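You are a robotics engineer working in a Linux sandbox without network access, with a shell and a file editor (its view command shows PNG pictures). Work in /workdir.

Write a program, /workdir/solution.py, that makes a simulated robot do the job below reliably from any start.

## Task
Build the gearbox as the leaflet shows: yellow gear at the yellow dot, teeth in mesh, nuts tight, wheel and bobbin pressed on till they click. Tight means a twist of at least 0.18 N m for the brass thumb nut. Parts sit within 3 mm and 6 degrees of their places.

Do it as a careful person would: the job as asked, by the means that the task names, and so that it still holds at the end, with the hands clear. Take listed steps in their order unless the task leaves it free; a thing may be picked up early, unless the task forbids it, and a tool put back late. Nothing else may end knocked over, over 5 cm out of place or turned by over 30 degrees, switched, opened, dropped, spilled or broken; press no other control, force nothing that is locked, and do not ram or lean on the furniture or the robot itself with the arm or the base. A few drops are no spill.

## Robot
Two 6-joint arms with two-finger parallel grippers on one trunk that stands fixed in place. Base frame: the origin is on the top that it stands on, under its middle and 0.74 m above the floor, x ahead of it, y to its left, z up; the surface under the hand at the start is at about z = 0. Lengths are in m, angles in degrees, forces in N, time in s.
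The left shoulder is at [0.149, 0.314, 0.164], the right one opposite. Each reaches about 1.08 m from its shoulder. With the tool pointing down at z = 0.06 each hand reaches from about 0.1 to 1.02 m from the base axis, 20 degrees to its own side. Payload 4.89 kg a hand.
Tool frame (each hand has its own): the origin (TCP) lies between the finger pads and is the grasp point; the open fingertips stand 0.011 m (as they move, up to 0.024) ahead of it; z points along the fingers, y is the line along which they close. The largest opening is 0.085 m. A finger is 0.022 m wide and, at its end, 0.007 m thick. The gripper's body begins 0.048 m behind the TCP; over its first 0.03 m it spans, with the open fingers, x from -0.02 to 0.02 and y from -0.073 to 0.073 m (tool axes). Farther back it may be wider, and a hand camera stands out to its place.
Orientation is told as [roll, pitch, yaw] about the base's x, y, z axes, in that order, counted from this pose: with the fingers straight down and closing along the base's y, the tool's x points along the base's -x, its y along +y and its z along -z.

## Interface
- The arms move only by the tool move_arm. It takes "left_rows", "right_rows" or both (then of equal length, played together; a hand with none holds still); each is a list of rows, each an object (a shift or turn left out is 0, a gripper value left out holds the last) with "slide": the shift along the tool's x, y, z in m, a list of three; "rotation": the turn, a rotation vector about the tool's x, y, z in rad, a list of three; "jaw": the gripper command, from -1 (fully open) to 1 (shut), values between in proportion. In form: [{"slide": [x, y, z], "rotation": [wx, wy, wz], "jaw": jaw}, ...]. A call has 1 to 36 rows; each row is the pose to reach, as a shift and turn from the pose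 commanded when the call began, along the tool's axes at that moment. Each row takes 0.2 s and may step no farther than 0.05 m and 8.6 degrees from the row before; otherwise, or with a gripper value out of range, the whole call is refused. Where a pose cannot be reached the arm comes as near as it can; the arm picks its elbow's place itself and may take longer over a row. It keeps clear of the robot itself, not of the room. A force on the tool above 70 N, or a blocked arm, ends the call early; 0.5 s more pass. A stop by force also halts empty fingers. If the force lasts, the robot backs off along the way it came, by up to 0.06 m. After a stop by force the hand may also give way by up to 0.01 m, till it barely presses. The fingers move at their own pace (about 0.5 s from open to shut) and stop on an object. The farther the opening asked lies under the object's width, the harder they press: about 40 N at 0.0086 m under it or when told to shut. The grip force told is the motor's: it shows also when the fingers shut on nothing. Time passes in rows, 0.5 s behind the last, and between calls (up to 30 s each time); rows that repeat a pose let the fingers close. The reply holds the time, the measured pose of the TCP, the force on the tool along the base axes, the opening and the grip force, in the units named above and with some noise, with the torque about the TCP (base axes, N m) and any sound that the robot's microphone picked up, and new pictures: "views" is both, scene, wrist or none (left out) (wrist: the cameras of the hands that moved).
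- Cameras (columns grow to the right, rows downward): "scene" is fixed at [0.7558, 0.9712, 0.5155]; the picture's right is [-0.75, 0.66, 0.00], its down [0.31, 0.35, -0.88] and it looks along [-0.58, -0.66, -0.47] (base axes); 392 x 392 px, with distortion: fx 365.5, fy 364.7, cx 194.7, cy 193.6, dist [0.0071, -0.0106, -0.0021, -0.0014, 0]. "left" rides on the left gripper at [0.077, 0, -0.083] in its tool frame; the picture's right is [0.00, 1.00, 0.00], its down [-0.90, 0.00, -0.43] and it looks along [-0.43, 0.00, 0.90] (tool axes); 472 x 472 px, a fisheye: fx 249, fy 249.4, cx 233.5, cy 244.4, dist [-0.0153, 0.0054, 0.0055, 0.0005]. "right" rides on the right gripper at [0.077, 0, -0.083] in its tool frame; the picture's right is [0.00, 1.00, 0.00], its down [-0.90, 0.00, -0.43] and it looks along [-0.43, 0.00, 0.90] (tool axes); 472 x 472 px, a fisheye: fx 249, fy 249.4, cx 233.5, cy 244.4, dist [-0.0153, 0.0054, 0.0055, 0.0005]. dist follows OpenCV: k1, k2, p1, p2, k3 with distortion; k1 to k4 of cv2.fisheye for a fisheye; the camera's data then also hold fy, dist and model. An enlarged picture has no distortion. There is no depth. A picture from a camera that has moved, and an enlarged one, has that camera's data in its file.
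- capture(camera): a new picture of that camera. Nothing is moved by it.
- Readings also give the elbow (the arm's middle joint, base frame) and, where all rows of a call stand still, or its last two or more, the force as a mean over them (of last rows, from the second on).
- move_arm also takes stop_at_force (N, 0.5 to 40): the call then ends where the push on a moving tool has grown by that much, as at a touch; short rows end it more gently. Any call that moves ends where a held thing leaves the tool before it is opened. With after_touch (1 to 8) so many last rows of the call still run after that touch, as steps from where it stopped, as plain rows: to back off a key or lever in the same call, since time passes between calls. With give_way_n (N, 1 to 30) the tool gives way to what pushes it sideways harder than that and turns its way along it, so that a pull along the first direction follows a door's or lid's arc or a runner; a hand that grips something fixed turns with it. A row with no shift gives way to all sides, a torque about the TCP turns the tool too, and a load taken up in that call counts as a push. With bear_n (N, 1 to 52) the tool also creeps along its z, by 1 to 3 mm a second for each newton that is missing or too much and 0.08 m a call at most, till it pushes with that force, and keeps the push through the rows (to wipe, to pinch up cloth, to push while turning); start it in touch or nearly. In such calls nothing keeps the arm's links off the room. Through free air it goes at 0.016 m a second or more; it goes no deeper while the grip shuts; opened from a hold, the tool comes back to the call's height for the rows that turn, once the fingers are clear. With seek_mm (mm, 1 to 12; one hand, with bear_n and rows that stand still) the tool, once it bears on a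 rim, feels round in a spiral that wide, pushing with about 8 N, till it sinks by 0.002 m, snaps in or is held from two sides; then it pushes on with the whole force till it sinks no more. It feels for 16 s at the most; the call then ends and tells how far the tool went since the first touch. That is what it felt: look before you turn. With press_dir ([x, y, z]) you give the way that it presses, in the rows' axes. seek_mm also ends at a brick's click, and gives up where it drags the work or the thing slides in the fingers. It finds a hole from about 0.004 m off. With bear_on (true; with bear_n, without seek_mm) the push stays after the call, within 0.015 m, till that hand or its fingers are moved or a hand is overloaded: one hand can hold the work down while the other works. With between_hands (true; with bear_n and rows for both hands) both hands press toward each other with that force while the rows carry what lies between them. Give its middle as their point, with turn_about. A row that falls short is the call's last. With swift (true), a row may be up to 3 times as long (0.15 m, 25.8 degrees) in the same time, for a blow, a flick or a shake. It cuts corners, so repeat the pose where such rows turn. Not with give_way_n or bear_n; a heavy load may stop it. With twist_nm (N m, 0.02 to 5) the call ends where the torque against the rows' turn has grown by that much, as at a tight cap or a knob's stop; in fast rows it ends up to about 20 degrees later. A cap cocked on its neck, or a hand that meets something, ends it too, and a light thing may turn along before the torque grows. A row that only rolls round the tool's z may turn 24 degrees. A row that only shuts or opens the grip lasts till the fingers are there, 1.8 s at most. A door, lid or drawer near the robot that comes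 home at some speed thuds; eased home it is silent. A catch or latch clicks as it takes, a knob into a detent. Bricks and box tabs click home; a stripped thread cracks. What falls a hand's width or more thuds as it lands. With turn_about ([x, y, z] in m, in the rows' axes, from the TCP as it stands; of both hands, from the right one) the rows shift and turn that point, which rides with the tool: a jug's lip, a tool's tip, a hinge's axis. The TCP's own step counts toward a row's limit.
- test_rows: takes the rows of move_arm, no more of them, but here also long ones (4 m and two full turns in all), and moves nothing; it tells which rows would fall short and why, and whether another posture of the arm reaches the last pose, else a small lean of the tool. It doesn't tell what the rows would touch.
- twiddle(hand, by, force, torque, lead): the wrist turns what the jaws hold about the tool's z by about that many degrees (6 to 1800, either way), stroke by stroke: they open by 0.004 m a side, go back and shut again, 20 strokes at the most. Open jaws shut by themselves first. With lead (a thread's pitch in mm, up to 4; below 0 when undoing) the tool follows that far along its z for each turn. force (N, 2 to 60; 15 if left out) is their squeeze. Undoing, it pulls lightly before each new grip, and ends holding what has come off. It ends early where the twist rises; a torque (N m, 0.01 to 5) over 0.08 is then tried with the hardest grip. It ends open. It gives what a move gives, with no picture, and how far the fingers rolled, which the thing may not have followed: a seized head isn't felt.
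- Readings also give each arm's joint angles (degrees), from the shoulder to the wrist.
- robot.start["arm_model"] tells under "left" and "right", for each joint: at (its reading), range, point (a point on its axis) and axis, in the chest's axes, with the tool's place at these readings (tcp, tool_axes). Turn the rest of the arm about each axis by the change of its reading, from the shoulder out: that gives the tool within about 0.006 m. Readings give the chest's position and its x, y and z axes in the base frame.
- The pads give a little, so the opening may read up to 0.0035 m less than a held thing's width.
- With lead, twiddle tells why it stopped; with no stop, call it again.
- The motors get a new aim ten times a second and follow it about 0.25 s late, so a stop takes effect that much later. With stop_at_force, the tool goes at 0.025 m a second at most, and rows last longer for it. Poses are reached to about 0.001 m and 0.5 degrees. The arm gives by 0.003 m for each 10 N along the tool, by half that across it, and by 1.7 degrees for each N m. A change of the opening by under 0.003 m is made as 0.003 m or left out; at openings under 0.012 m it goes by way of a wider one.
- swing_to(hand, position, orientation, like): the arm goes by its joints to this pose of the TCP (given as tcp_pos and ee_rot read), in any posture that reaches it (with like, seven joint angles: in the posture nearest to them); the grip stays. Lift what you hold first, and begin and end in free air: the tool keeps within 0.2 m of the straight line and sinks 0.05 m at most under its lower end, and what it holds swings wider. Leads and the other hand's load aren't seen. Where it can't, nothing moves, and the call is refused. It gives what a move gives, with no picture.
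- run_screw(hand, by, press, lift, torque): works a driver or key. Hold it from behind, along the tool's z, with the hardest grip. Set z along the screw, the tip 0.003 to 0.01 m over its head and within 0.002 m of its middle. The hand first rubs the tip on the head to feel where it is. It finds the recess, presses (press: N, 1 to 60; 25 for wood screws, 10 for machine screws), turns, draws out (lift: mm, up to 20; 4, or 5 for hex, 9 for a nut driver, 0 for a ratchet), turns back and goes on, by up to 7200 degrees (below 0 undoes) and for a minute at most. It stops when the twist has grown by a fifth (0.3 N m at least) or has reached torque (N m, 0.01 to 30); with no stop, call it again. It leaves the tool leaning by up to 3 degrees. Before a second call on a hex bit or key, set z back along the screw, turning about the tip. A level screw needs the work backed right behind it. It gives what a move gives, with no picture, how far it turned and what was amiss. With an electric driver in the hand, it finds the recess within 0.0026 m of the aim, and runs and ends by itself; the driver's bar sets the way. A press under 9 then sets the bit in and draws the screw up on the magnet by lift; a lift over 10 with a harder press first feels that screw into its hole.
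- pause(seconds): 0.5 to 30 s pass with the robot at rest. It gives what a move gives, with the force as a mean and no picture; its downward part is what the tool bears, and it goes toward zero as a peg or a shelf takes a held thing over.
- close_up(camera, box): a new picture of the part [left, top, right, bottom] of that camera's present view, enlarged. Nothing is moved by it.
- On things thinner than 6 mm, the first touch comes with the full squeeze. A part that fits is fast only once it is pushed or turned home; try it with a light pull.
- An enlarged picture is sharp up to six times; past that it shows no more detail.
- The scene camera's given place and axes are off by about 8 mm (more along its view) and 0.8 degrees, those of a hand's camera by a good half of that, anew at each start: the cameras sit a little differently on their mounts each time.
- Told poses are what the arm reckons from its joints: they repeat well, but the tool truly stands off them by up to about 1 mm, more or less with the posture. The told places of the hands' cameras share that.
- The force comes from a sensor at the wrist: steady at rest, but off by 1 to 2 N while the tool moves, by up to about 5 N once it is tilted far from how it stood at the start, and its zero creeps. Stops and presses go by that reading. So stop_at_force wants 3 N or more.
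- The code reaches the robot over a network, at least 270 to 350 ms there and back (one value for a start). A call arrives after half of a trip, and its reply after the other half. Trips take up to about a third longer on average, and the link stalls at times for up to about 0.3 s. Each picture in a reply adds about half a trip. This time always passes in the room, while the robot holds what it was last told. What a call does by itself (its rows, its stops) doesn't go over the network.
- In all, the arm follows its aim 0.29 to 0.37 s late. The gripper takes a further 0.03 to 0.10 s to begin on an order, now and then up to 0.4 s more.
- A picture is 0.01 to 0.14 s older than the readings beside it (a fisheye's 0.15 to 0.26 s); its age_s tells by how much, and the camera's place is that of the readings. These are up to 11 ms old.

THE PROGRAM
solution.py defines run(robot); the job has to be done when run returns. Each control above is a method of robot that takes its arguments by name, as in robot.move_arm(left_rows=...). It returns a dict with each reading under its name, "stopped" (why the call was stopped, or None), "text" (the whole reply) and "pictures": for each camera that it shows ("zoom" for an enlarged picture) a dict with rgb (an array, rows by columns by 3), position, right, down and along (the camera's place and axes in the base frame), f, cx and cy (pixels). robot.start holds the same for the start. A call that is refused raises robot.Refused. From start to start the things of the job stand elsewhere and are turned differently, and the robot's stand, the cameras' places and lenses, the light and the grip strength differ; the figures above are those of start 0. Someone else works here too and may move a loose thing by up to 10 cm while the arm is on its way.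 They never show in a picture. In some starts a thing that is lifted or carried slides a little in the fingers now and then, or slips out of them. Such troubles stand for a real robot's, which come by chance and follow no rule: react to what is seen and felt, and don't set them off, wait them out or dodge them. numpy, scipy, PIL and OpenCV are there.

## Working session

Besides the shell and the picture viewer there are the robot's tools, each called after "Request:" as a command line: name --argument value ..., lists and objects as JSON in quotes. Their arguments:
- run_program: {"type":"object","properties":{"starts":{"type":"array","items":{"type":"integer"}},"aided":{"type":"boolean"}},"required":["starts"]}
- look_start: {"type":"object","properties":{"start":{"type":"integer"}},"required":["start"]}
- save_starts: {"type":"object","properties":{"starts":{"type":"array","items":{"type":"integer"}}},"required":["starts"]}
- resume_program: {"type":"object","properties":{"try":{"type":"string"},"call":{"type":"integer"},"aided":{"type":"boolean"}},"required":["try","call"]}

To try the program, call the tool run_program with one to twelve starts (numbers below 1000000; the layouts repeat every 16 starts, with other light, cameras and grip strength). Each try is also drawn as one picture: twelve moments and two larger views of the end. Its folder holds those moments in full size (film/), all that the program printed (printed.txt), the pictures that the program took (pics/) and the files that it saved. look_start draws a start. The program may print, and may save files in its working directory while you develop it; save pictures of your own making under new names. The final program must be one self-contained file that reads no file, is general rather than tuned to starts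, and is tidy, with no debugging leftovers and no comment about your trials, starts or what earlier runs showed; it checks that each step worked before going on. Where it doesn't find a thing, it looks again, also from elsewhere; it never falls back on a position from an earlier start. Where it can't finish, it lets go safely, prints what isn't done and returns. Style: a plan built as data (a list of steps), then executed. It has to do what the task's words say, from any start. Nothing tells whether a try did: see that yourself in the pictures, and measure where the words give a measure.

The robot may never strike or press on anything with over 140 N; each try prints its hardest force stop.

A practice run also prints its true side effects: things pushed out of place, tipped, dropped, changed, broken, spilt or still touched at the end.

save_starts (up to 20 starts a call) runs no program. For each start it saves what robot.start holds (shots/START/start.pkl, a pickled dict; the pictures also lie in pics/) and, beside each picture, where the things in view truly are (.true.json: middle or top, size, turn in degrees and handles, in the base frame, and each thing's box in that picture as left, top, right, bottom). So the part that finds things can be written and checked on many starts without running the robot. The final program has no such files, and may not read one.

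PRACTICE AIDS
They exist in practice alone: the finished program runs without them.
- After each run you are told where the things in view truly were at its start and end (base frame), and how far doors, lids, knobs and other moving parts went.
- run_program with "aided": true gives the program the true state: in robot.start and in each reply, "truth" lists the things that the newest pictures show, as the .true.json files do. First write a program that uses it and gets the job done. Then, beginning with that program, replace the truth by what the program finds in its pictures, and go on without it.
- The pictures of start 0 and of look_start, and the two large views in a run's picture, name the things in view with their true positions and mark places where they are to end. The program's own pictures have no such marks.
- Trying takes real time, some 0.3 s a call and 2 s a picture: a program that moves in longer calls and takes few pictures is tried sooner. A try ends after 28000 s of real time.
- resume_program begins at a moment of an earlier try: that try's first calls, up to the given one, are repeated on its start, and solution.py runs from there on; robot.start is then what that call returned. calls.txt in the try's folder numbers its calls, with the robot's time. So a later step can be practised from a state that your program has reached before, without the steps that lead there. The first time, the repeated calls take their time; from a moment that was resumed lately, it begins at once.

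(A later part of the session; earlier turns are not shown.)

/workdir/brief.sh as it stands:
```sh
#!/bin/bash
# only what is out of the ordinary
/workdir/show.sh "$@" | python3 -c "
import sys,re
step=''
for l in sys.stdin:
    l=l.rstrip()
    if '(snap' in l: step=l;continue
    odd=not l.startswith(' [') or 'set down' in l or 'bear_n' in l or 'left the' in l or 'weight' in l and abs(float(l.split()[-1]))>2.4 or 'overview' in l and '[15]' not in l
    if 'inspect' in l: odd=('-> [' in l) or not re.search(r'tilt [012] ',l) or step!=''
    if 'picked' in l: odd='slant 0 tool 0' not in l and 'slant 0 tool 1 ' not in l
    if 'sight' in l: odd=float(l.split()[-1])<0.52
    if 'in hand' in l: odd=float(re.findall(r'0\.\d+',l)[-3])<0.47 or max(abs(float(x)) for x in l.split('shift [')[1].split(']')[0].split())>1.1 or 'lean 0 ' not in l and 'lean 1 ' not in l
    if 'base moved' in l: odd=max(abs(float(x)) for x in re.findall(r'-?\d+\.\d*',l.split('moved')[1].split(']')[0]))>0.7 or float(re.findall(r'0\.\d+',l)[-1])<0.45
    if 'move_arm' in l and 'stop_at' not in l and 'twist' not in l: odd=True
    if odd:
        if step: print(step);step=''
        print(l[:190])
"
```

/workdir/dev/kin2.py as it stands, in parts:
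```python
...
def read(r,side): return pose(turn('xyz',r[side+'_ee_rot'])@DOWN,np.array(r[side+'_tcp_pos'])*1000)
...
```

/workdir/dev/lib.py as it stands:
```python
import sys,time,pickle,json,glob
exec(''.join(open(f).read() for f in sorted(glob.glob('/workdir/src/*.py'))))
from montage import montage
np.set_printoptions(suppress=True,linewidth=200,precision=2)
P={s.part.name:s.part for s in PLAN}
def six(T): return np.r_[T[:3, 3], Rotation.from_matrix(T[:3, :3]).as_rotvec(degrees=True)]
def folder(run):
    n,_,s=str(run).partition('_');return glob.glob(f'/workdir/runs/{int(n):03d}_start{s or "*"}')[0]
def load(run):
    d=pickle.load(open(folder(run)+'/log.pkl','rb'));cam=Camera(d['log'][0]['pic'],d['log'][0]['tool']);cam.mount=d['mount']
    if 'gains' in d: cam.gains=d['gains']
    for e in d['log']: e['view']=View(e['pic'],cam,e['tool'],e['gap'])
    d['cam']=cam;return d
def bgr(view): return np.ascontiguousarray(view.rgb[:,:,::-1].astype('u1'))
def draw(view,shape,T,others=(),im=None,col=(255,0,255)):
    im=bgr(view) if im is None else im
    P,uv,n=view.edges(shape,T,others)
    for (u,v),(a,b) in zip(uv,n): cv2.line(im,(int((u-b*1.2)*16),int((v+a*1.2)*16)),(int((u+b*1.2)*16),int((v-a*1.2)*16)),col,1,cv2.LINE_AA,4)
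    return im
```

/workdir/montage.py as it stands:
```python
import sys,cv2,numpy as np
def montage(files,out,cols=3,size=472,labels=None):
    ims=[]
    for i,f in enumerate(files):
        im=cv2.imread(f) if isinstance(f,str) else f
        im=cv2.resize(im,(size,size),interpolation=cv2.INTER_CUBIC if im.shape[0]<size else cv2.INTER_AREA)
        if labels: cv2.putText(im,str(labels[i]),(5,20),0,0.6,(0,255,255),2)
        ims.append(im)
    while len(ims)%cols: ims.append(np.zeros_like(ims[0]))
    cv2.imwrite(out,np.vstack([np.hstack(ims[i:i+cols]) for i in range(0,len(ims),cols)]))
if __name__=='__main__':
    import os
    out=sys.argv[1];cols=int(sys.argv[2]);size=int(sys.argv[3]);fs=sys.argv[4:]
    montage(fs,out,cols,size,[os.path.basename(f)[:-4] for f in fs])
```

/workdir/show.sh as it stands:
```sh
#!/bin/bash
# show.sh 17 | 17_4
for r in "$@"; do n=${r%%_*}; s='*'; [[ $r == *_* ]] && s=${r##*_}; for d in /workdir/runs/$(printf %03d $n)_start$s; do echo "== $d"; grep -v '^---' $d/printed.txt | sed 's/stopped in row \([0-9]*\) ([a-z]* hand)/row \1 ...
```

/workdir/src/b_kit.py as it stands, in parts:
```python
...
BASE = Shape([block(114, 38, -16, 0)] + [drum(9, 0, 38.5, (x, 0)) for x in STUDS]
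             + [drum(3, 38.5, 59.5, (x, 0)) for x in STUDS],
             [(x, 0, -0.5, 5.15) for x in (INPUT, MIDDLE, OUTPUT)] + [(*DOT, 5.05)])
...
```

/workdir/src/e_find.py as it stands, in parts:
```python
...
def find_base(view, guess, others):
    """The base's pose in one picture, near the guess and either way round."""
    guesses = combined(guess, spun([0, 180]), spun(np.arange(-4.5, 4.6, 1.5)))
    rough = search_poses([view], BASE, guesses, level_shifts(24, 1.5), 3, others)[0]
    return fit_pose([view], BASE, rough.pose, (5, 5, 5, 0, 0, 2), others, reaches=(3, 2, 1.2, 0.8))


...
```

Request:
run_program --starts '[64,65,69,74,75,76,79,67]'

```text
start 64: the simulator could not run this start; take another

start 65: the program ran to its end; ended at 43 s after 19 calls; force stops 0; side effects: none; picture: runs/022_start65/film.png
truly, at the start (base frame, m): steel axle middle [0.552, 0.417, 0.048], turned -135.0 degrees; steel axle middle [0.52, 0.385, 0.048], turned -135.0 degrees; steel axle middle [0.488, 0.354, 0.048], turned -135.0 degrees; small yellow gear middle [0.428, 0.4, 0.044], turned -135.0 degrees; blue double gear middle [0.231, 0.055, 0.027], turned -140.0 degrees; white spacer middle [0.083, 0.261, 0.006], turned 25.0 degrees; white spacer middle [0.442, 0.578, 0.006], turned 36.0 degrees; large red gear middle [0.085, 0.066, 0.038], turned 36.0 degrees; teal bridge bar middle [0.357, 0.223, 0.03], turned -135.0 degrees; brass thumb nut middle [0.349, 0.534, 0.008], turned -128.0 degrees; brass thumb nut middle [0.123, 0.228, 0.022], turned -12.0 degrees; black hand wheel middle [0.488, 0.46, 0.023], turned -135.0 degrees; green bobbin middle [0.166, 0.025, 0.029], turned -135.0 degrees; gearbox leaflet middle [0.464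, 0.059, 0.133], turned -134.0 degrees; gearbox kit board middle [0.308, 0.272, 0.015], turned -135.0 degrees; gearbox base middle [0.283, 0.297, 0.052], turned -135.0 degrees
truly, at the end (base frame, m): steel axle middle [0.552, 0.417, 0.048], turned -135.0 degrees; steel axle middle [0.52, 0.385, 0.048], turned -135.0 degrees; steel axle middle [0.488, 0.354, 0.048], turned -135.0 degrees; small yellow gear middle [0.428, 0.4, 0.044], turned -135.0 degrees; blue double gear middle [0.231, 0.055, 0.027], turned -140.0 degrees; white spacer middle [0.083, 0.261, 0.006], turned 25.0 degrees; white spacer middle [0.442, 0.578, 0.006], turned 36.0 degrees; large red gear middle [0.085, 0.066, 0.038], turned 36.0 degrees; teal bridge bar middle [0.357, 0.223, 0.03], turned -135.0 degrees; brass thumb nut middle [0.349, 0.534, 0.008], turned -128.0 degrees; brass thumb nut middle [0.123, 0.228, 0.022], turned -12.0 degrees; black hand wheel middle [0.488, 0.46, 0.023], turned -135.0 degrees; green bobbin middle [0.166, 0.025, 0.029], turned -135.0 degrees; gearbox base middle [0.283, 0.297, 0.052], turned -135.0 degrees; gearbox kit board middle [0.308, 0.272, 0.015], turned -135.0 degrees
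------------------------------------------------------------------------------------------------------------------------------------------------------------------------------------------------------------------------------------------------------------------------------------------------------------------------------------------------------------------------------------------------------------------------------------------------------------------------------------------------------------------------------------------------------------------------------------------------------------------------------------------------------------------------------------------------------------------------------------------------------------------------------------------------------------------------------------------------------------------------------------------------------------------------------------------------------------------------------------------------------------------------------------------------------------------------------------------------------------------------------------------------------------------------------------------------------------------------------------------------------------------------------------------------------------------------------------------------------------------------------------------------------------------------------------------------------------------------------------------------------------------------------------------------------------------------------------------------------------------------------------------------------------------------------------------------------------------------------------------------------------------------------------------------------------------------------------------------------------------------------------------------------------------------------------------------------------------------------------------------------------------------------------------------------------------------------------------------------------------------------------------------------------------------------------------------------------------------------------------------------------------------------------------------------------------------------------------------------------------------------------------------------------------------------------------------------------------------------------------------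---------------------------------------------------------------------------------------------------

start 69: the program ran to its end; ended at 1135 s after 380 calls; force stops 0; side effects: none; picture: runs/022_start69/film.png
truly, at the start (base frame, m): steel axle middle [0.18, -0.046, 0.048], turned -45.0 degrees; steel axle middle [0.212, -0.078, 0.048], turned -45.0 degrees; small yellow gear middle [0.166, -0.138, 0.044], turned -45.0 degrees; blue double gear middle [0.463, -0.35, 0.027], turned -45.0 degrees; white spacer middle [0.322, -0.503, 0.006], turned 64.0 degrees; large red gear middle [0.468, -0.454, 0.038], turned -45.0 degrees; teal bridge bar middle [0.343, -0.209, 0.03], turned -45.0 degrees; brass thumb nut middle [0.1, -0.192, 0.022], turned -35.0 degrees; brass thumb nut middle [0.387, -0.448, 0.022], turned 73.0 degrees; black hand wheel middle [0.106, -0.078, 0.023], turned -45.0 degrees; green bobbin middle [0.541, -0.399, 0.029], turned -45.0 degrees; gearbox leaflet middle [0.437, -0.025, 0.133], turned -47.0 degrees; gearbox base middle [0.269, -0.283, 0.052], turned -45.0 degrees
truly, at the end (base frame, m): steel axle middle [0.232, -0.245, 0.048], turned -75.0 degrees; steel axle middle [0.263, -0.277, 0.048], turned -75.0 degrees; small yellow gear middle [0.232, -0.245, 0.06], turned -82.0 degrees; blue double gear middle [0.263, -0.277, 0.043], turned -46.0 degrees; white spacer middle [0.295, -0.309, 0.036], turned 108.0 degrees; large red gear middle [0.295, -0.309, 0.066], turned -26.0 degrees; teal bridge bar middle [0.268, -0.282, 0.073], turned -45.0 degrees; brass thumb nut middle [0.198, -0.212, 0.085], turned -125.0 degrees; brass thumb nut middle [0.339, -0.353, 0.085], turned 71.0 degrees; black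 hand wheel middle [0.232, -0.245, 0.088], turned -56.0 degrees; green bobbin middle [0.295, -0.309, 0.094], turned -45.0 degrees; gearbox base middle [0.269, -0.282, 0.052], turned -45.0 degrees
--------------------------------------------------------------------------------------------------------------------------------------------------------------------------------------------------------------------------------------------------------------------------------------------------------------------------------------------------------------------------------------------------------------------------------------------------------------------------------------------------------------------------------------------------------------------------------------------------------------------------------------------------------------------------------------------------------------------------------------------------------------------------------------------------------------------------------------------------------------------------------------------------------------------------------------------------------------------------------------------------------------------------------------------------------------------------------------------------------------------------------------------------------------------------------------------------------------------------------------------------------------------------------------------------------------------------------------------------------------------------------------------------------------------------------------------------------------------------------------------------------------------------------------------------------------------------------------------------------------------------------------------------------------------------------------------------------------------------------------------------------------------------------------------------------------------------------------------------------------------------------------------------------------------------------------------------------------------------------------------------------------------------------------------------------------------------------------------------------------------------------------------------------------------------------------------------------------------------------------------------------------------------------------------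-------------------------------------------------------------------------------------------------------------------------------------------------------------------------------------------------------------------------------------------------------------------------------------------------------

start 74: the program ran to its end; ended at 1096 s after 374 calls; force stops 0; side effects: none; picture: runs/022_start74/film.png
truly, at the start (base frame, m): steel axle middle [0.148, -0.014, 0.048], turned -45.0 degrees; steel axle middle [0.18, -0.046, 0.048], turned -45.0 degrees; steel axle middle [0.212, -0.078, 0.048], turned -45.0 degrees; small yellow gear middle [0.166, -0.138, 0.044], turned -45.0 degrees; blue double gear middle [0.463, -0.35, 0.027], turned -45.0 degrees; white spacer middle [0.4, -0.385, 0.02], turned -45.0 degrees; white spacer middle [0.059, -0.156, 0.02], turned 128.0 degrees; large red gear middle [0.515, -0.512, 0.03], turned -39.0 degrees; teal bridge bar middle [0.343, -0.209, 0.03], turned -45.0 degrees; brass thumb nut middle [0.05, -0.238, 0.008], turned 133.0 degrees; brass thumb nut middle [0.369, -0.461, 0.022], turned -25.0 degrees; black hand wheel middle [0.106, -0.078, 0.023], turned -45.0 degrees; green bobbin middle [0.541, -0.399, 0.029], turned -45.0 degrees; gearbox leaflet middle [0.57, -0.151, 0.133], turned -55.0 degrees; gearbox kit board middle [0.293, -0.258, 0.015], turned -45.0 degrees
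truly, at the end (base frame, m): steel axle middle [0.264, -0.277, 0.048], turned -91.0 degrees; steel axle middle [0.232, -0.245, 0.048], turned -75.0 degrees; small yellow gear middle [0.232, -0.245, 0.06], turned -82.0 degrees; blue double gear middle [0.264, -0.278, 0.043], turned -45.0 degrees; white spacer middle [0.296, -0.309, 0.036], turned -30.0 degrees; white spacer middle [0.264, -0.278, 0.062], turned -7.0 degrees; large red gear middle [0.296, -0.31, 0.066], turned -27.0 degrees; teal bridge bar middle [0.269, -0.283, 0.073], turned -45.0 degrees; brass thumb nut middle [0.34, -0.354, 0.085], turned -74.0 degrees; brass thumb nut middle [0.198, -0.212, 0.085], turned -27.0 degrees; black hand wheel middle [0.232, -0.245, 0.088], turned -75.0 degrees; green bobbin middle [0.296, -0.31, 0.094], turned -45.0 degrees; gearbox base middle [0.269, -0.283, 0.052], turned -45.0 degrees
-----------------------------------------------------------------------------------------------------------------------------------------------------------------------------------------------------------------------------------------------------------------------------------------------------------------------------------------------------------------------------------------------------------------------------------------------------------------------------------------------------------------------------------------------------------------------------------------------------------------------------------------------------------------------------------------------------------------------------------------------------------------------------------------------------------------------------------------------------------------------------------------------------------------------------------------------------------------------------------------------------------------------------------------------------------------------------------------------------------------------------------------------------------------------------------------------------------------------------------------------------------------------------------------------------------------------------------------------------------------------------------------------------------------------------------------------------------------------------------------------------------------------------------------------------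----------------------------------------------------------------------------------------------------------------------------------------------------------------------------------------------------------------------------------------------------------------------------------------------------------------------------------------------------------------------------------------------------------------------------------------------------------------------------------------------------------------------------------------------------------------------------------------------------------------------------------------------------------------------------------------------------------------------------------------------------------------------------------------------------------------------------------------------------------------------------------------------------------------------------------------------------------------------------------------------------------------------------------------------

start 75: the program ran to its end; ended at 967 s after 330 calls; force stops 0; side effects: none; picture: runs/022_start75/film.png
truly, at the start (base frame, m): steel axle middle [0.148, -0.014, 0.048], turned -45.0 degrees; steel axle middle [0.18, -0.046, 0.048], turned -45.0 degrees; steel axle middle [0.212, -0.078, 0.048], turned -45.0 degrees; small yellow gear middle [0.166, -0.138, 0.044], turned -45.0 degrees; blue double gear middle [0.463, -0.35, 0.027], turned -45.0 degrees; white spacer middle [0.289, -0.484, 0.006], turned 105.0 degrees; white spacer middle [0.025, -0.135, 0.02], turned -75.0 degrees; large red gear middle [0.52, -0.512, 0.03], turned -43.0 degrees; teal bridge bar middle [0.343, -0.209, 0.03], turned -45.0 degrees; brass thumb nut middle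 [0.093, -0.158, 0.022], turned -36.0 degrees; brass thumb nut middle [0.325, -0.441, 0.022], turned -100.0 degrees; black hand wheel middle [0.106, -0.078, 0.023], turned -45.0 degrees; green bobbin middle [0.541, -0.399, 0.029], turned -45.0 degrees; gearbox leaflet middle [0.479, -0.06, 0.133], turned -42.0 degrees; gearbox base middle [0.269, -0.283, 0.052], turned -45.0 degrees; gearbox kit board middle [0.293, -0.258, 0.015], turned -45.0 degrees
truly, at the end (base frame, m): steel axle middle [0.295, -0.309, 0.048], turned -106.0 degrees; steel axle middle [0.264, -0.277, 0.048], turned -90.0 degrees; steel axle middle [0.232, -0.246, 0.048], turned -136.0 degrees; small yellow gear middle [0.232, -0.246, 0.06], turned -80.0 degrees; blue double gear middle [0.264, -0.277, 0.043], turned -45.0 degrees; white spacer middle [0.296, -0.309, 0.036], turned 149.0 degrees; white spacer middle [0.264, -0.277, 0.062], turned -136.0 degrees; large red gear middle [0.296, -0.309, 0.066], turned -45.0 degrees; teal bridge bar middle [0.269, -0.283, 0.073], turned -45.0 degrees; brass thumb nut middle [0.339, -0.354, 0.085], turned -124.0 degrees; brass thumb nut middle [0.198, -0.212, 0.085], turned -97.0 degrees; black hand wheel middle [0.232, -0.246, 0.088], turned -76.0 degrees; green bobbin middle [0.296, -0.309, 0.094], turned -47.0 degrees; gearbox base middle [0.269, -0.283, 0.052], turned -45.0 degrees
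------------------------------------------------------------------------------------------------------------------------------------------------------------------------------------------------------------------------------------------------------------------------------------------------------------------------------------------------------------------------------------------------------------------------------------------------------------------------------------------------------------------------------------------------------------------------------------------------------------------------------------------------------------------------------------------------------------------------------------------------------------------------------------------------------------------------------------------------------------------------------------------------------------------------------------------------------------------------------------------------------------------------------------------------------------------------------------------------------------------------------------------------------------------------------------------------------------------------------------------------------------------------------------------------------------------------------------------------------------------------------------------------------------------------------------------------------------------------------------------------------------------------------------------------------------------------------------------------------------------------------------------------------------------------------------------------------------------------------------------------------------------------------------------------------------------------------------------------------------------------------------------------------------------------------------------------------------------------------------------------------------------------------------------------------------------------------------------------------------------------------------------------------------------------------------------------------------------------------------------------------------------------------------------------------------------------------------------------------------------------------------------------------------------------------------------------------------------------------------------------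---------------------------------------------------------------------------------------------------

start 76: the program ran to its end; ended at 1619 s after 473 calls; force stops 0; side effects: none; picture: runs/022_start76/film.png
truly, at the start (base frame, m): steel axle middle [0.148, -0.014, 0.048], turned -45.0 degrees; steel axle middle [0.18, -0.046, 0.048], turned -45.0 degrees; steel axle middle [0.212, -0.078, 0.048], turned -45.0 degrees; small yellow gear middle [0.166, -0.138, 0.044], turned -45.0 degrees; blue double gear middle [0.463, -0.35, 0.027], turned -45.0 degrees; white spacer middle [0.368, -0.515, 0.006], turned 38.0 degrees; white spacer middle [0.058, -0.126, 0.02], turned -45.0 degrees; large red gear middle [0.511, -0.519, 0.03], turned 23.0 degrees; teal bridge bar middle [0.343, -0.209, 0.03], turned -45.0 degrees; brass thumb nut middle [0.101, -0.17, 0.022], turned 26.0 degrees; brass thumb nut middle [0.381, -0.457, 0.022], turned -166.0 degrees; black hand wheel middle [0.106, -0.078, 0.023], turned -45.0 degrees; green bobbin middle [0.541, -0.399, 0.029], turned -45.0 degrees; gearbox leaflet middle [0.497, -0.083, 0.133], turned -43.0 degrees; gearbox kit board middle [0.293, -0.258, 0.015], turned -45.0 degrees; gearbox base middle [0.269, -0.283, 0.052], turned -45.0 degrees
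truly, at the end (base frame, m): steel axle middle [0.295, -0.309, 0.048], turned -105.0 degrees; steel axle middle [0.264, -0.277, 0.048], turned -90.0 degrees; steel axle middle [0.232, -0.245, 0.048], turned -120.0 degrees; small yellow gear middle [0.232, -0.246, 0.06], turned -81.0 degrees; blue double gear middle [0.263, -0.278, 0.043], turned -45.0 degrees; white spacer middle [0.295, -0.309, 0.036], turned 129.0 degrees; white spacer middle [0.264, -0.278, 0.062], turned -135.0 degrees; large red gear middle [0.296, -0.309, 0.066], turned 27.0 degrees; teal bridge bar middle [0.269, -0.283, 0.073], turned -45.0 degrees; brass thumb nut middle [0.198, -0.211, 0.085], turned -41.0 degrees; brass thumb nut middle [0.339, -0.353, 0.085], turned -165.0 degrees; black hand wheel middle [0.232, -0.246, 0.088], turned -15.0 degrees; green bobbin middle [0.296, -0.309, 0.094], turned -62.0 degrees; gearbox base middle [0.269, -0.282, 0.052], turned -45.0 degrees
------------------------------------------------------------------------------------------------------------------------------------------------------------------------------------------------------------------------------------------------------------------------------------------------------------------------------------------------------------------------------------------------------------------------------------------------------------------------------------------------------------------------------------------------------------------------------------------------------------------------------------------------------------------------------------------------------------------------------------------------------------------------------------------------------------------------------------------------------------------------------------------------------------------------------------------------------------------------------------------------------------------------------------------------------------------------------------------------------------------------------------------------------------------------------------------------------------------------------------------------------------------------------------------------------------------------------------------------------------------------------------------------------------------------------------------------------------------------------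---------------------------------------------------------------------------------------------------------------------------------------------------------------------------------------------------------------------------------------------------------------------------------------------------------------------------------------------------------------------------------------------------------------------------------------------------------------------------------------------------------------------------------------------------------------------------------------------------------------------------------------------------------------------------------------------------------------------------------------------------------------------------------------------------------------------------------------------------------------------------------------------------------------------------------------------------------------------------------------------------------------------------------------------------------------------------------------------------------------------

start 79: the program ran to its end; ended at 995 s after 338 calls; force stops 0; side effects: none; picture: runs/022_start79/film.png
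truly, at the start (base frame, m): steel axle middle [0.148, -0.014, 0.048], turned -45.0 degrees; steel axle middle [0.18, -0.046, 0.048], turned -45.0 degrees; steel axle middle [0.212, -0.078, 0.048], turned -45.0 degrees; small yellow gear middle [0.166, -0.138, 0.044], turned -45.0 degrees; blue double gear middle [0.463, -0.35, 0.027], turned -45.0 degrees; white spacer middle [0.308, -0.506, 0.006], turned 13.0 degrees; white spacer middle [0.059, -0.127, 0.02], turned -18.0 degrees; large red gear middle [0.51, -0.477, 0.038], turned 174.0 degrees; teal bridge bar middle [0.343, -0.209, 0.03], turned -45.0 degrees; brass thumb nut middle [0.05, -0.188, 0.01], turned -155.0 degrees; brass thumb nut middle [0.385, -0.458, 0.022], turned -10.0 degrees; black hand wheel middle [0.106, -0.078, 0.023], turned -45.0 degrees; green bobbin middle [0.541, -0.399, 0.029], turned -45.0 degrees; gearbox leaflet middle [0.494, -0.086, 0.133], turned -44.0 degrees; gearbox base middle [0.269, -0.283, 0.052], turned -45.0 degrees; gearbox kit board middle [0.294, -0.258, 0.015], turned -45.0 degrees
truly, at the end (base frame, m): steel axle middle [0.263, -0.278, 0.048], turned -91.0 degrees; steel axle middle [0.231, -0.246, 0.048], turned -75.0 degrees; small yellow gear middle [0.231, -0.246, 0.06], turned -79.0 degrees; blue double gear middle [0.263, -0.278, 0.043], turned -45.0 degrees; white spacer middle [0.295, -0.309, 0.036], turned 59.0 degrees; white spacer middle [0.263, -0.278, 0.062], turned -116.0 degrees; large red gear middle [0.295, -0.309, 0.066], turned -153.0 degrees; teal bridge bar middle [0.268, -0.283, 0.073], turned -45.0 degrees; brass thumb nut middle [0.34, -0.354, 0.085], turned 65.0 degrees; brass thumb nut middle [0.198, -0.212, 0.085], turned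 -2.0 degrees; black hand wheel middle [0.231, -0.246, 0.088], turned -75.0 degrees; green bobbin middle [0.295, -0.309, 0.094], turned -45.0 degrees; gearbox base middle [0.269, -0.283, 0.052], turned -45.0 degrees
------------------------------------------------------------------------------------------------------------------------------------------------------------------------------------------------------------------------------------------------------------------------------------------------------------------------------------------------------------------------------------------------------------------------------------------------------------------------------------------------------------------------------------------------------------------------------------------------------------------------------------------------------------------------------------------------------------------------------------------------------------------------------------------------------------------------------------------------------------------------------------------------------------------------------------------------------------------------------------------------------------------------------------------------------------------------------------------------------------------------------------------------------------------------------------------------------------------------------------------------------------------------------------------------------------------------------------------------------------------------------------------------------------------------------------------------------------------------------------------------------------------------------------------------------------------------------------------------------------------------------------------------------------------------------------------------------------------------------------------------------------------------------------------------------------------------------------------------------------------------------------------------------------------------------------------------------------------------------------------------------------------------------------------------------------------------------------------------------------------------------------------------------------------------------------------------------------------------------------------------------------------------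---------------------------------------------------------------------------------------------------------------------------------------------------------------------------------------------------------------------------------------------------------------------------------------------------------------------------

start 67: the program ran to its end; ended at 1051 s after 365 calls; force stops 0; side effects: none; picture: runs/022_start67/film.png
truly, at the start (base frame, m): steel axle middle [0.148, -0.014, 0.048], turned -45.0 degrees; steel axle middle [0.18, -0.046, 0.048], turned -45.0 degrees; steel axle middle [0.212, -0.078, 0.048], turned -45.0 degrees; small yellow gear middle [0.166, -0.138, 0.044], turned -45.0 degrees; blue double gear middle [0.463, -0.35, 0.027], turned -45.0 degrees; white spacer middle [0.289, -0.476, 0.006], turned 52.0 degrees; large red gear middle [0.426, -0.469, 0.038], turned -108.0 degrees; teal bridge bar middle [0.343, -0.209, 0.03], turned -45.0 degrees; brass thumb nut middle [0.115, -0.203, 0.022], turned 82.0 degrees; brass thumb nut middle [0.32, -0.455, 0.012], turned -107.0 degrees; black hand wheel middle [0.106, -0.078, 0.023], turned -45.0 degrees; green bobbin middle [0.541, -0.399, 0.029], turned -45.0 degrees; gearbox leaflet middle [0.535, -0.118, 0.133], turned -43.0 degrees; gearbox kit board middle [0.293, -0.258, 0.015], turned -45.0 degrees; gearbox base middle [0.269, -0.283, 0.052], turned -45.0 degrees
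truly, at the end (base frame, m): steel axle middle [0.296, -0.31, 0.048], turned -102.0 degrees; steel axle middle [0.232, -0.246, 0.048], turned -123.0 degrees; steel axle middle [0.264, -0.278, 0.048], turned -93.0 degrees; small yellow gear middle [0.232, -0.246, 0.06], turned -80.0 degrees; blue double gear middle [0.263, -0.278, 0.043], turned -46.0 degrees; white spacer middle [0.296, -0.31, 0.036], turned 98.0 degrees; large red gear middle [0.296, -0.31, 0.066], turned -80.0 degrees; teal bridge bar middle [0.269, -0.284, 0.073], turned -45.0 degrees; brass thumb nut middle [0.198, -0.212, 0.085], turned -12.0 degrees; brass thumb nut middle [0.339, -0.354, 0.085], turned -172.0 degrees; black hand wheel middle [0.232, -0.246, 0.088], turned -75.0 degrees; green bobbin middle [0.296, -0.31, 0.094], turned -45.0 degrees; gearbox base middle [0.269, -0.283, 0.052], turned -45.0 degrees
-----------------------------------------------------------------------------------------------------------------------------------------------------------------------------------------------------------------------------------------------------------------------------------------------------------------------------------------------------------------------------------------------------------------------------------------------------------------------------------------------------------------------------------------------------------------------------------------------------------------------------------------------------------------------------------------------------------------------------------------------------------------------------------------------------------------------------------------------------------------------------------------------------------------------------------------------------------------------------------------------------------------------------------------------------------------------------------------------------------------------------------------------------------------------------------------------------------------------------------------------------------------------------------------------------------------------------------------------------------------------------------------------------------------------------------------------------------------------------------------------------------------------------------------------------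----------------------------------------------------------------------------------------------------------------------------------------------------------------------------------------------------------------------------------------------------------------------------------------------------------------------------------------------------------------------------------------------------------------------------------------------------------------------------------------------------------------------------------------------------------------------------------------------------------------------------------------------------------------------------------------------------------------------------------------------------------------------------------------------------------------------------------------------------------------------------------------------------------------------------------------------------------------------------------------------------------------------------------------------
```

```bash
cd /workdir; ./show.sh 22_65 | cut -c1-220 | head -20; ./brief.sh 22_69 22_74 22_75 22_76 22_79 22_67
```

```text
== /workdir/runs/022_start65
Stopped: the base was not found
Not done: axle at the yellow dot, middle axle, far axle, spacer on the far axle, blue gear on the middle axle, red gear in mesh on the far axle, yellow gear in mesh at the yellow dot, spacer on the blue gear, bridge bar 
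== /workdir/runs/022_start69
axle at the yellow dot (snap 81, t 214)
 [89] in hand: tool 0 lean 0 shift [-0.4 -0.2 -0.1] turn [0.2 0. 0. ] [0.43, 0.46, 0.43]
middle axle (snap 94, t 239)
 [102] in hand: tool 0 lean 0 shift [-0.1 -0.2 0. ] turn [-0.1 -0. -0. ] [0.45, 0.44, 0.52]
red gear in mesh on the far axle (snap 146, t 340)
 [154] in hand: tool 0 lean 1 shift [0.1 0.2 6.2] turn [ 0.1 -0.9 0.3] [0.25, 0.63, 0.58]
spacer on the blue gear (snap 172, t 392)
 [178] picked white spacer slant 5 tool 5 middle [ 6.8 -0.8 21. ] gap 18.0
bridge bar on the posts (snap 185, t 421)
bridge bar on the posts: the teal bridge bar slipped out of the fingers
nut tight at the yellow dot (snap 210, t 479)
 [216] picked brass thumb nut slant 10 tool 10 middle [ 5.9 0.2 19.5] gap 24.9
 [216] set down
nut tight at the yellow dot: the brass thumb nut slipped out of the fingers
 [224] inspect [ 100. -193.] brass thumb nut -> [0.0, 0.0]
 [224] overview (20, 90)
 [239] inspect [ 334. -551.] brass thumb nut -> brass thumb nut [ 334.5 -550.6 8.4] tilt 180 [0.62]
 [245] picked brass thumb nut slant 130 tool 50 middle [-4.1 -0.1 21.1] gap 25.2
 [245] set down
 [248] in hand: tool 40 lean 90 shift [-0.1 0.3 0.1] turn [-0. 0.2 -0. ] [0.67, 0.67, 0.56]
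 [255] inspect [ 520. -597.] brass thumb nut -> brass thumb nut [ 520.2 -599.7 12.2] tilt 90 [0.33, 0.66]
 [261] picked brass thumb nut slant 55 tool 35 middle [ 2.4 -0.4 22.6] gap 26.1
 [261] set down
 [264] in hand: tool 45 lean 10 shift [ 0.2 0.5 -0.1] turn [-0.1 0.2 -0. ] [0.75, 0.75, 0.66]
 [301] base moved [ 0. -0.1 -0.1] [0.34, 0.34]
far nut tight (snap 303, t 840)
 [333] base moved [-0.2 -0.2 0.2] [0.31, 0.31]
bobbin clicked onto the red gear (snap 334, t 1041)
 [346] move_arm {'bear_n': 13} {'stopped': None} gap 37.2 tool [37.8 0.6 74.4]
 [355] base moved [-0. 0.3 -0. ] [0.33, 0.33]
hand wheel clicked onto the yellow gear (snap 358, t 1089)
The gearbox is built.
== /workdir/runs/022_start74
 [33] inspect [ 512. -509.] large red gear -> large red gear [ 514.9 -511.8 30.6] tilt 15 [0.22, 0.68]
 [49] inspect [ 51. -239.] brass thumb nut -> brass thumb nut [ 50. -237.7 8.1] tilt 180 [0.67]
spacer on the far axle (snap 116, t 276)
 [124] in hand: tool 0 lean 1 shift [-0.7 1.4 0.3] turn [-0.1 -0.5 -0. ] [0.6, 0.65, 0.44]
red gear in mesh on the far axle (snap 142, t 328)
 [148] picked large red gear slant 0 tool 15 middle [ 0.1 -0. 25.9] gap 18.0
yellow gear in mesh at the yellow dot (snap 155, t 355)
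 [163] in hand: tool 0 lean 0 shift [-0.2 -0.3 -3. ] turn [ 0.1 -0.3 0.3] [0.53, 0.62, 0.6]
spacer on the blue gear (snap 168, t 380)
spacer on the blue gear: the fingers met something on their way to the white spacer
spacer on the blue gear: the fingers met something on their way to the white spacer
far nut tight (snap 247, t 682)
 [253] picked brass thumb nut slant 130 tool 50 middle [-3.9 -0.1 21.1] gap 24.8
 [253] set down
 [256] in hand: tool 40 lean 90 shift [0.7 0.4 0. ] turn [ 0. 0.1 -0. ] [0.78, 0.78, 0.67]
 [263] inspect [ -73. -172.] brass thumb nut -> brass thumb nut [ -71.2 -175.3 12.8] tilt 91 [0.28, 0.66]
 [269] picked brass thumb nut slant 55 tool 36 middle [ 2.5 -0.1 22.4] gap 26.0
 [269] set down
 [272] in hand: tool 45 lean 11 shift [ 0.2 -0.1 -0.1] turn [ 0.2 0.8 -0. ] [0.77, 0.76, 0.7]
bobbin clicked onto the red gear (snap 310, t 963)
 [322] move_arm {'bear_n': 13} {'stopped': None} gap 37.2 tool [38.5 0.5 76.5]
hand wheel clicked onto the yellow gear (snap 340, t 1024)
 [348] in hand: tool 0 lean 0 shift [-0.4 -1.4 0.4] turn [ 0.1 -0.1 -0. ] [0.68, 0.69, 0.4]
 [351] sight [-0. -0.2 10.7] spin 0 support 0.24
 [352] move_arm {'bear_n': 13} {'stopped': None} gap 33.5 tool [-51.9 1.1 83.5]
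 [354] move_arm {'bear_n': 9, 'seek_mm': 2.5} {'stopped': 'row 6: it sank and bears again, or is held from two sides'} gap 33.5 tool [-52.9 0.7 76.3]
The gearbox is built.
== /workdir/runs/022_start75
 [33] inspect [ 518. -510.] large red gear -> large red gear [ 521. -512.2 30.5] tilt 14 [0.24, 0.59]
 [41] inspect [ 543. -398.] green bobbin -> [0.0, 0.0]
 [45] inspect [ 570. -421.] green bobbin -> [0.0, 0.0]
 [82] overview (-120, 0)
spacer on the far axle (snap 135, t 297)
 [141] picked white spacer slant 10 tool 10 middle [-6.6 -0.2 20.7] gap 17.9
red gear in mesh on the far axle (snap 161, t 349)
 [167] picked large red gear slant 0 tool 14 middle [ 0.5 -1. 25.8] gap 17.3
hand wheel clicked onto the yellow gear (snap 296, t 896)
 [307] sight [-0.1 -0.9 10. ] spin -0 support 0.31
 [308] move_arm {'bear_n': 13} {'stopped': None} gap 33.6 tool [-50.9 0.4 83.8]
 [310] move_arm {'bear_n': 9, 'seek_mm': 2.5} {'stopped': 'row 6: it sank and bears again, or is held from two sides'} gap 33.6 tool [-51.6 -1.1 76.1]
The gearbox is built.
== /workdir/runs/022_start76
 [33] inspect [ 507. -516.] large red gear -> large red gear [ 510.4 -518. 30.4] tilt 14 [0.26, 0.65]
 [53] inspect [ 355. -261.] small yellow gear -> [0.04, 0.07, 0.07, 0.2]
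 [61] inspect [ 126. -123.] small yellow gear -> [0.1, 0.18]
 [86] overview (-120, 0)
 [100] inspect [ 416. -501.] small yellow gear -> [0.09, 0.0]
 [104] inspect [ 206. -132.] small yellow gear -> [0.1, 0.17]
 [108] inspect [ 358. -285.] small yellow gear -> [0.06, 0.11]
 [108] overview (-40, 180)
 [123] inspect [ 157. -239.] small yellow gear -> [0.11, 0.0]
 [127] inspect [ 400. -302.] small yellow gear -> [0.06, 0.09]
 [131] inspect [ 224. -116.] small yellow gear -> [0.06, 0.06]
 [135] inspect [ 439. -496.] small yellow gear -> [0.08, 0.26]
 [139] inspect [ 136. -114.] small yellow gear -> [0.0, 0.26]
 [143] inspect [ 550. -421.] small yellow gear -> [0.03, 0.14]
 [147] inspect [ 365. -453.] small yellow gear -> [0.0, 0.0]
blue gear on the middle axle (snap 199, t 633)
blue gear on the middle axle: the blue double gear slipped out of the fingers
red gear in mesh on the far axle (snap 224, t 681)
 [230] picked large red gear slant 0 tool 15 middle [-0. -0.7 25.7] gap 17.2
yellow gear in mesh at the yellow dot (snap 237, t 707)
 [237] overview (20, 90)
 [251] inspect [ 461. -311.] small yellow gear -> [0.04, 0.0]
 [251] overview (-120, 0)
 [266] inspect [ 48. -114.] small yellow gear -> [0.1, 0.3]
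 [271] inspect [ 177. -279.] small yellow gear -> [0.05, 0.13]
 [275] inspect [ 428. -327.] small yellow gear -> [0.06, 0.18]
 [275] overview (-40, 180)
 [290] inspect [ 452. -492.] small yellow gear -> [0.07, 0.25]
 [294] inspect [ 351. -423.] small yellow gear -> [0.09, 0.14]
 [302] inspect [ 236. -110.] small yellow gear -> [0.07, 0.4, 0.02, 0.13, 0.01, 0.25]
bobbin clicked onto the red gear (snap 408, t 1490)
bobbin clicked onto the red gear: the green bobbin is no longer where it was seen
 [416] inspect [ 539. -399.] green bobbin -> [0.0, 0.0]
 [416] overview (20, 90)
hand wheel clicked onto the yellow gear (snap 450, t 1571)
The gearbox is built.
== /workdir/runs/022_start79
 [49] inspect [ 49. -189.] brass thumb nut -> brass thumb nut [ 50. -187.7 11.3] tilt 44 [0.29, 0.65]
spacer on the blue gear (snap 170, t 359)
 [182] move_arm {'bear_n': 13} {'stopped': None} gap 17.2 tool [-5.9 0.2 54.7]
far nut tight (snap 238, t 636)
 [244] picked brass thumb nut slant 50 tool 6 middle [-5.5 -0.3 20.1] gap 26.0
 [244] set down
 [246] in hand: tool 40 lean 10 shift [-0.2 0.3 0.3] turn [-0. -0.2 0. ] [0.79, 0.81, 0.82]
hand wheel clicked onto the yellow gear (snap 305, t 922)
 [316] sight [-0.3 -0.3 8.3] spin -0 support 0.31
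 [317] move_arm {'bear_n': 13} {'stopped': None} gap 33.6 tool [-51.8 0.7 82.6]
 [319] move_arm {'bear_n': 9, 'seek_mm': 2.5} {'stopped': 'row 6: it sank and bears again, or is held from two sides'} gap 33.6 tool [-53.5 1.4 75.2]
The gearbox is built.
== /workdir/runs/022_start67
 [53] inspect [ 319. -456.] brass thumb nut -> brass thumb nut [ 321.6 -455. 14.2] tilt 62 [0.25, 0.68]
middle axle (snap 91, t 214)
middle axle: the steel axle slipped out of the fingers
far axle (snap 116, t 258)
 [124] in hand: tool 0 lean 0 shift [0.5 0.5 2.9] turn [-0.4 0.2 -0. ] [0.52, 0.72, 0.72]
spacer on the far axle (snap 129, t 282)
 [135] picked white spacer slant 10 tool 10 middle [-3.1 0.3 22.6] gap 17.2
yellow gear in mesh at the yellow dot (snap 168, t 361)
 [176] in hand: tool 0 lean 0 shift [ 0. -0.1 -4.7] turn [ 0. -0.1 0.3] [0.28, 0.63, 0.63]
spacer on the blue gear (snap 181, t 387)
spacer on the blue gear: the fingers met something on their way to the white spacer
spacer on the blue gear: the fingers met something on their way to the white spacer
nut tight at the yellow dot (snap 228, t 477)
 [234] picked brass thumb nut slant 10 tool 10 middle [-7. 0.1 20. ] gap 25.7
 [234] set down
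far nut tight (snap 276, t 722)
 [283] picked brass thumb nut slant 65 tool 3 middle [-7.8 0.3 19.9] gap 26.1
 [283] set down
 [285] in hand: tool 55 lean 10 shift [-0.1 -0.2 0.4] turn [-0. -0.2 -0. ] [0.81, 0.86, 0.87]
hand wheel clicked onto the yellow gear (snap 343, t 1006)
The gearbox is built.
```

```bash
cd /workdir; cat > dev/t30.py <<'E'
exec(open('dev/lib.py').read())
d=load(sys.argv[1]);print(six(d['board']),six(d['base']));ims=[]
for e in d['log']:
    if e['tag']=='base':
        f=find_base(e['view'],d['base'],[]);print(e['n'],six(f.pose),round(f.support,2));ims.append(draw(e['view'],BASE,f.pose))
montage(ims,'pics/a.png',4,380,list(range(len(ims))))
E
rm -f pics/a.png; python3 dev/t30.py 22_65; cat runs/022_start65/calls.txt | tr '\n' ' '
```

```text
[ 300.   280.     0.    -0.    -0.  -137.5] [ 276.35  305.8    30.     -0.     -0.   -137.5 ]
5 [ 280.02  302.96   29.96   -0.     -0.   -135.63] 0.23
7 [278.95 300.55  29.17   0.     0.    44.49] 0.27
9 [ 274.17  298.1    24.03   -0.     -0.   -135.39] 0.29
11 [281.18 299.67  36.2    0.     0.    44.79] 0.29
13 [ 290.3   293.12   25.94   -0.     -0.   -134.75] 0.26
15 [ 291.3   295.25   25.97   -0.     -0.   -135.11] 0.33
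17 [ 289.05  291.83   28.59   -0.     -0.   -135.25] 0.25
1 10.1 s move_arm 2 11.4 s move_arm 3 16.4 s move_arm 4 17.6 s move_arm 5 17.9 s close_up 6 20.5 s move_arm 7 20.9 s close_up 8 23.4 s move_arm 9 23.8 s close_up 10 28.1 s move_arm 11 28.5 s close_up 12 32.7 s move_arm 13 33.0 s close_up 14 35.6 s move_arm 15 36.0 s close_up 16 38.5 s move_arm 17 38.9 s close_up 18 40.3 s move_arm 19 43.3 s move_arm 
```

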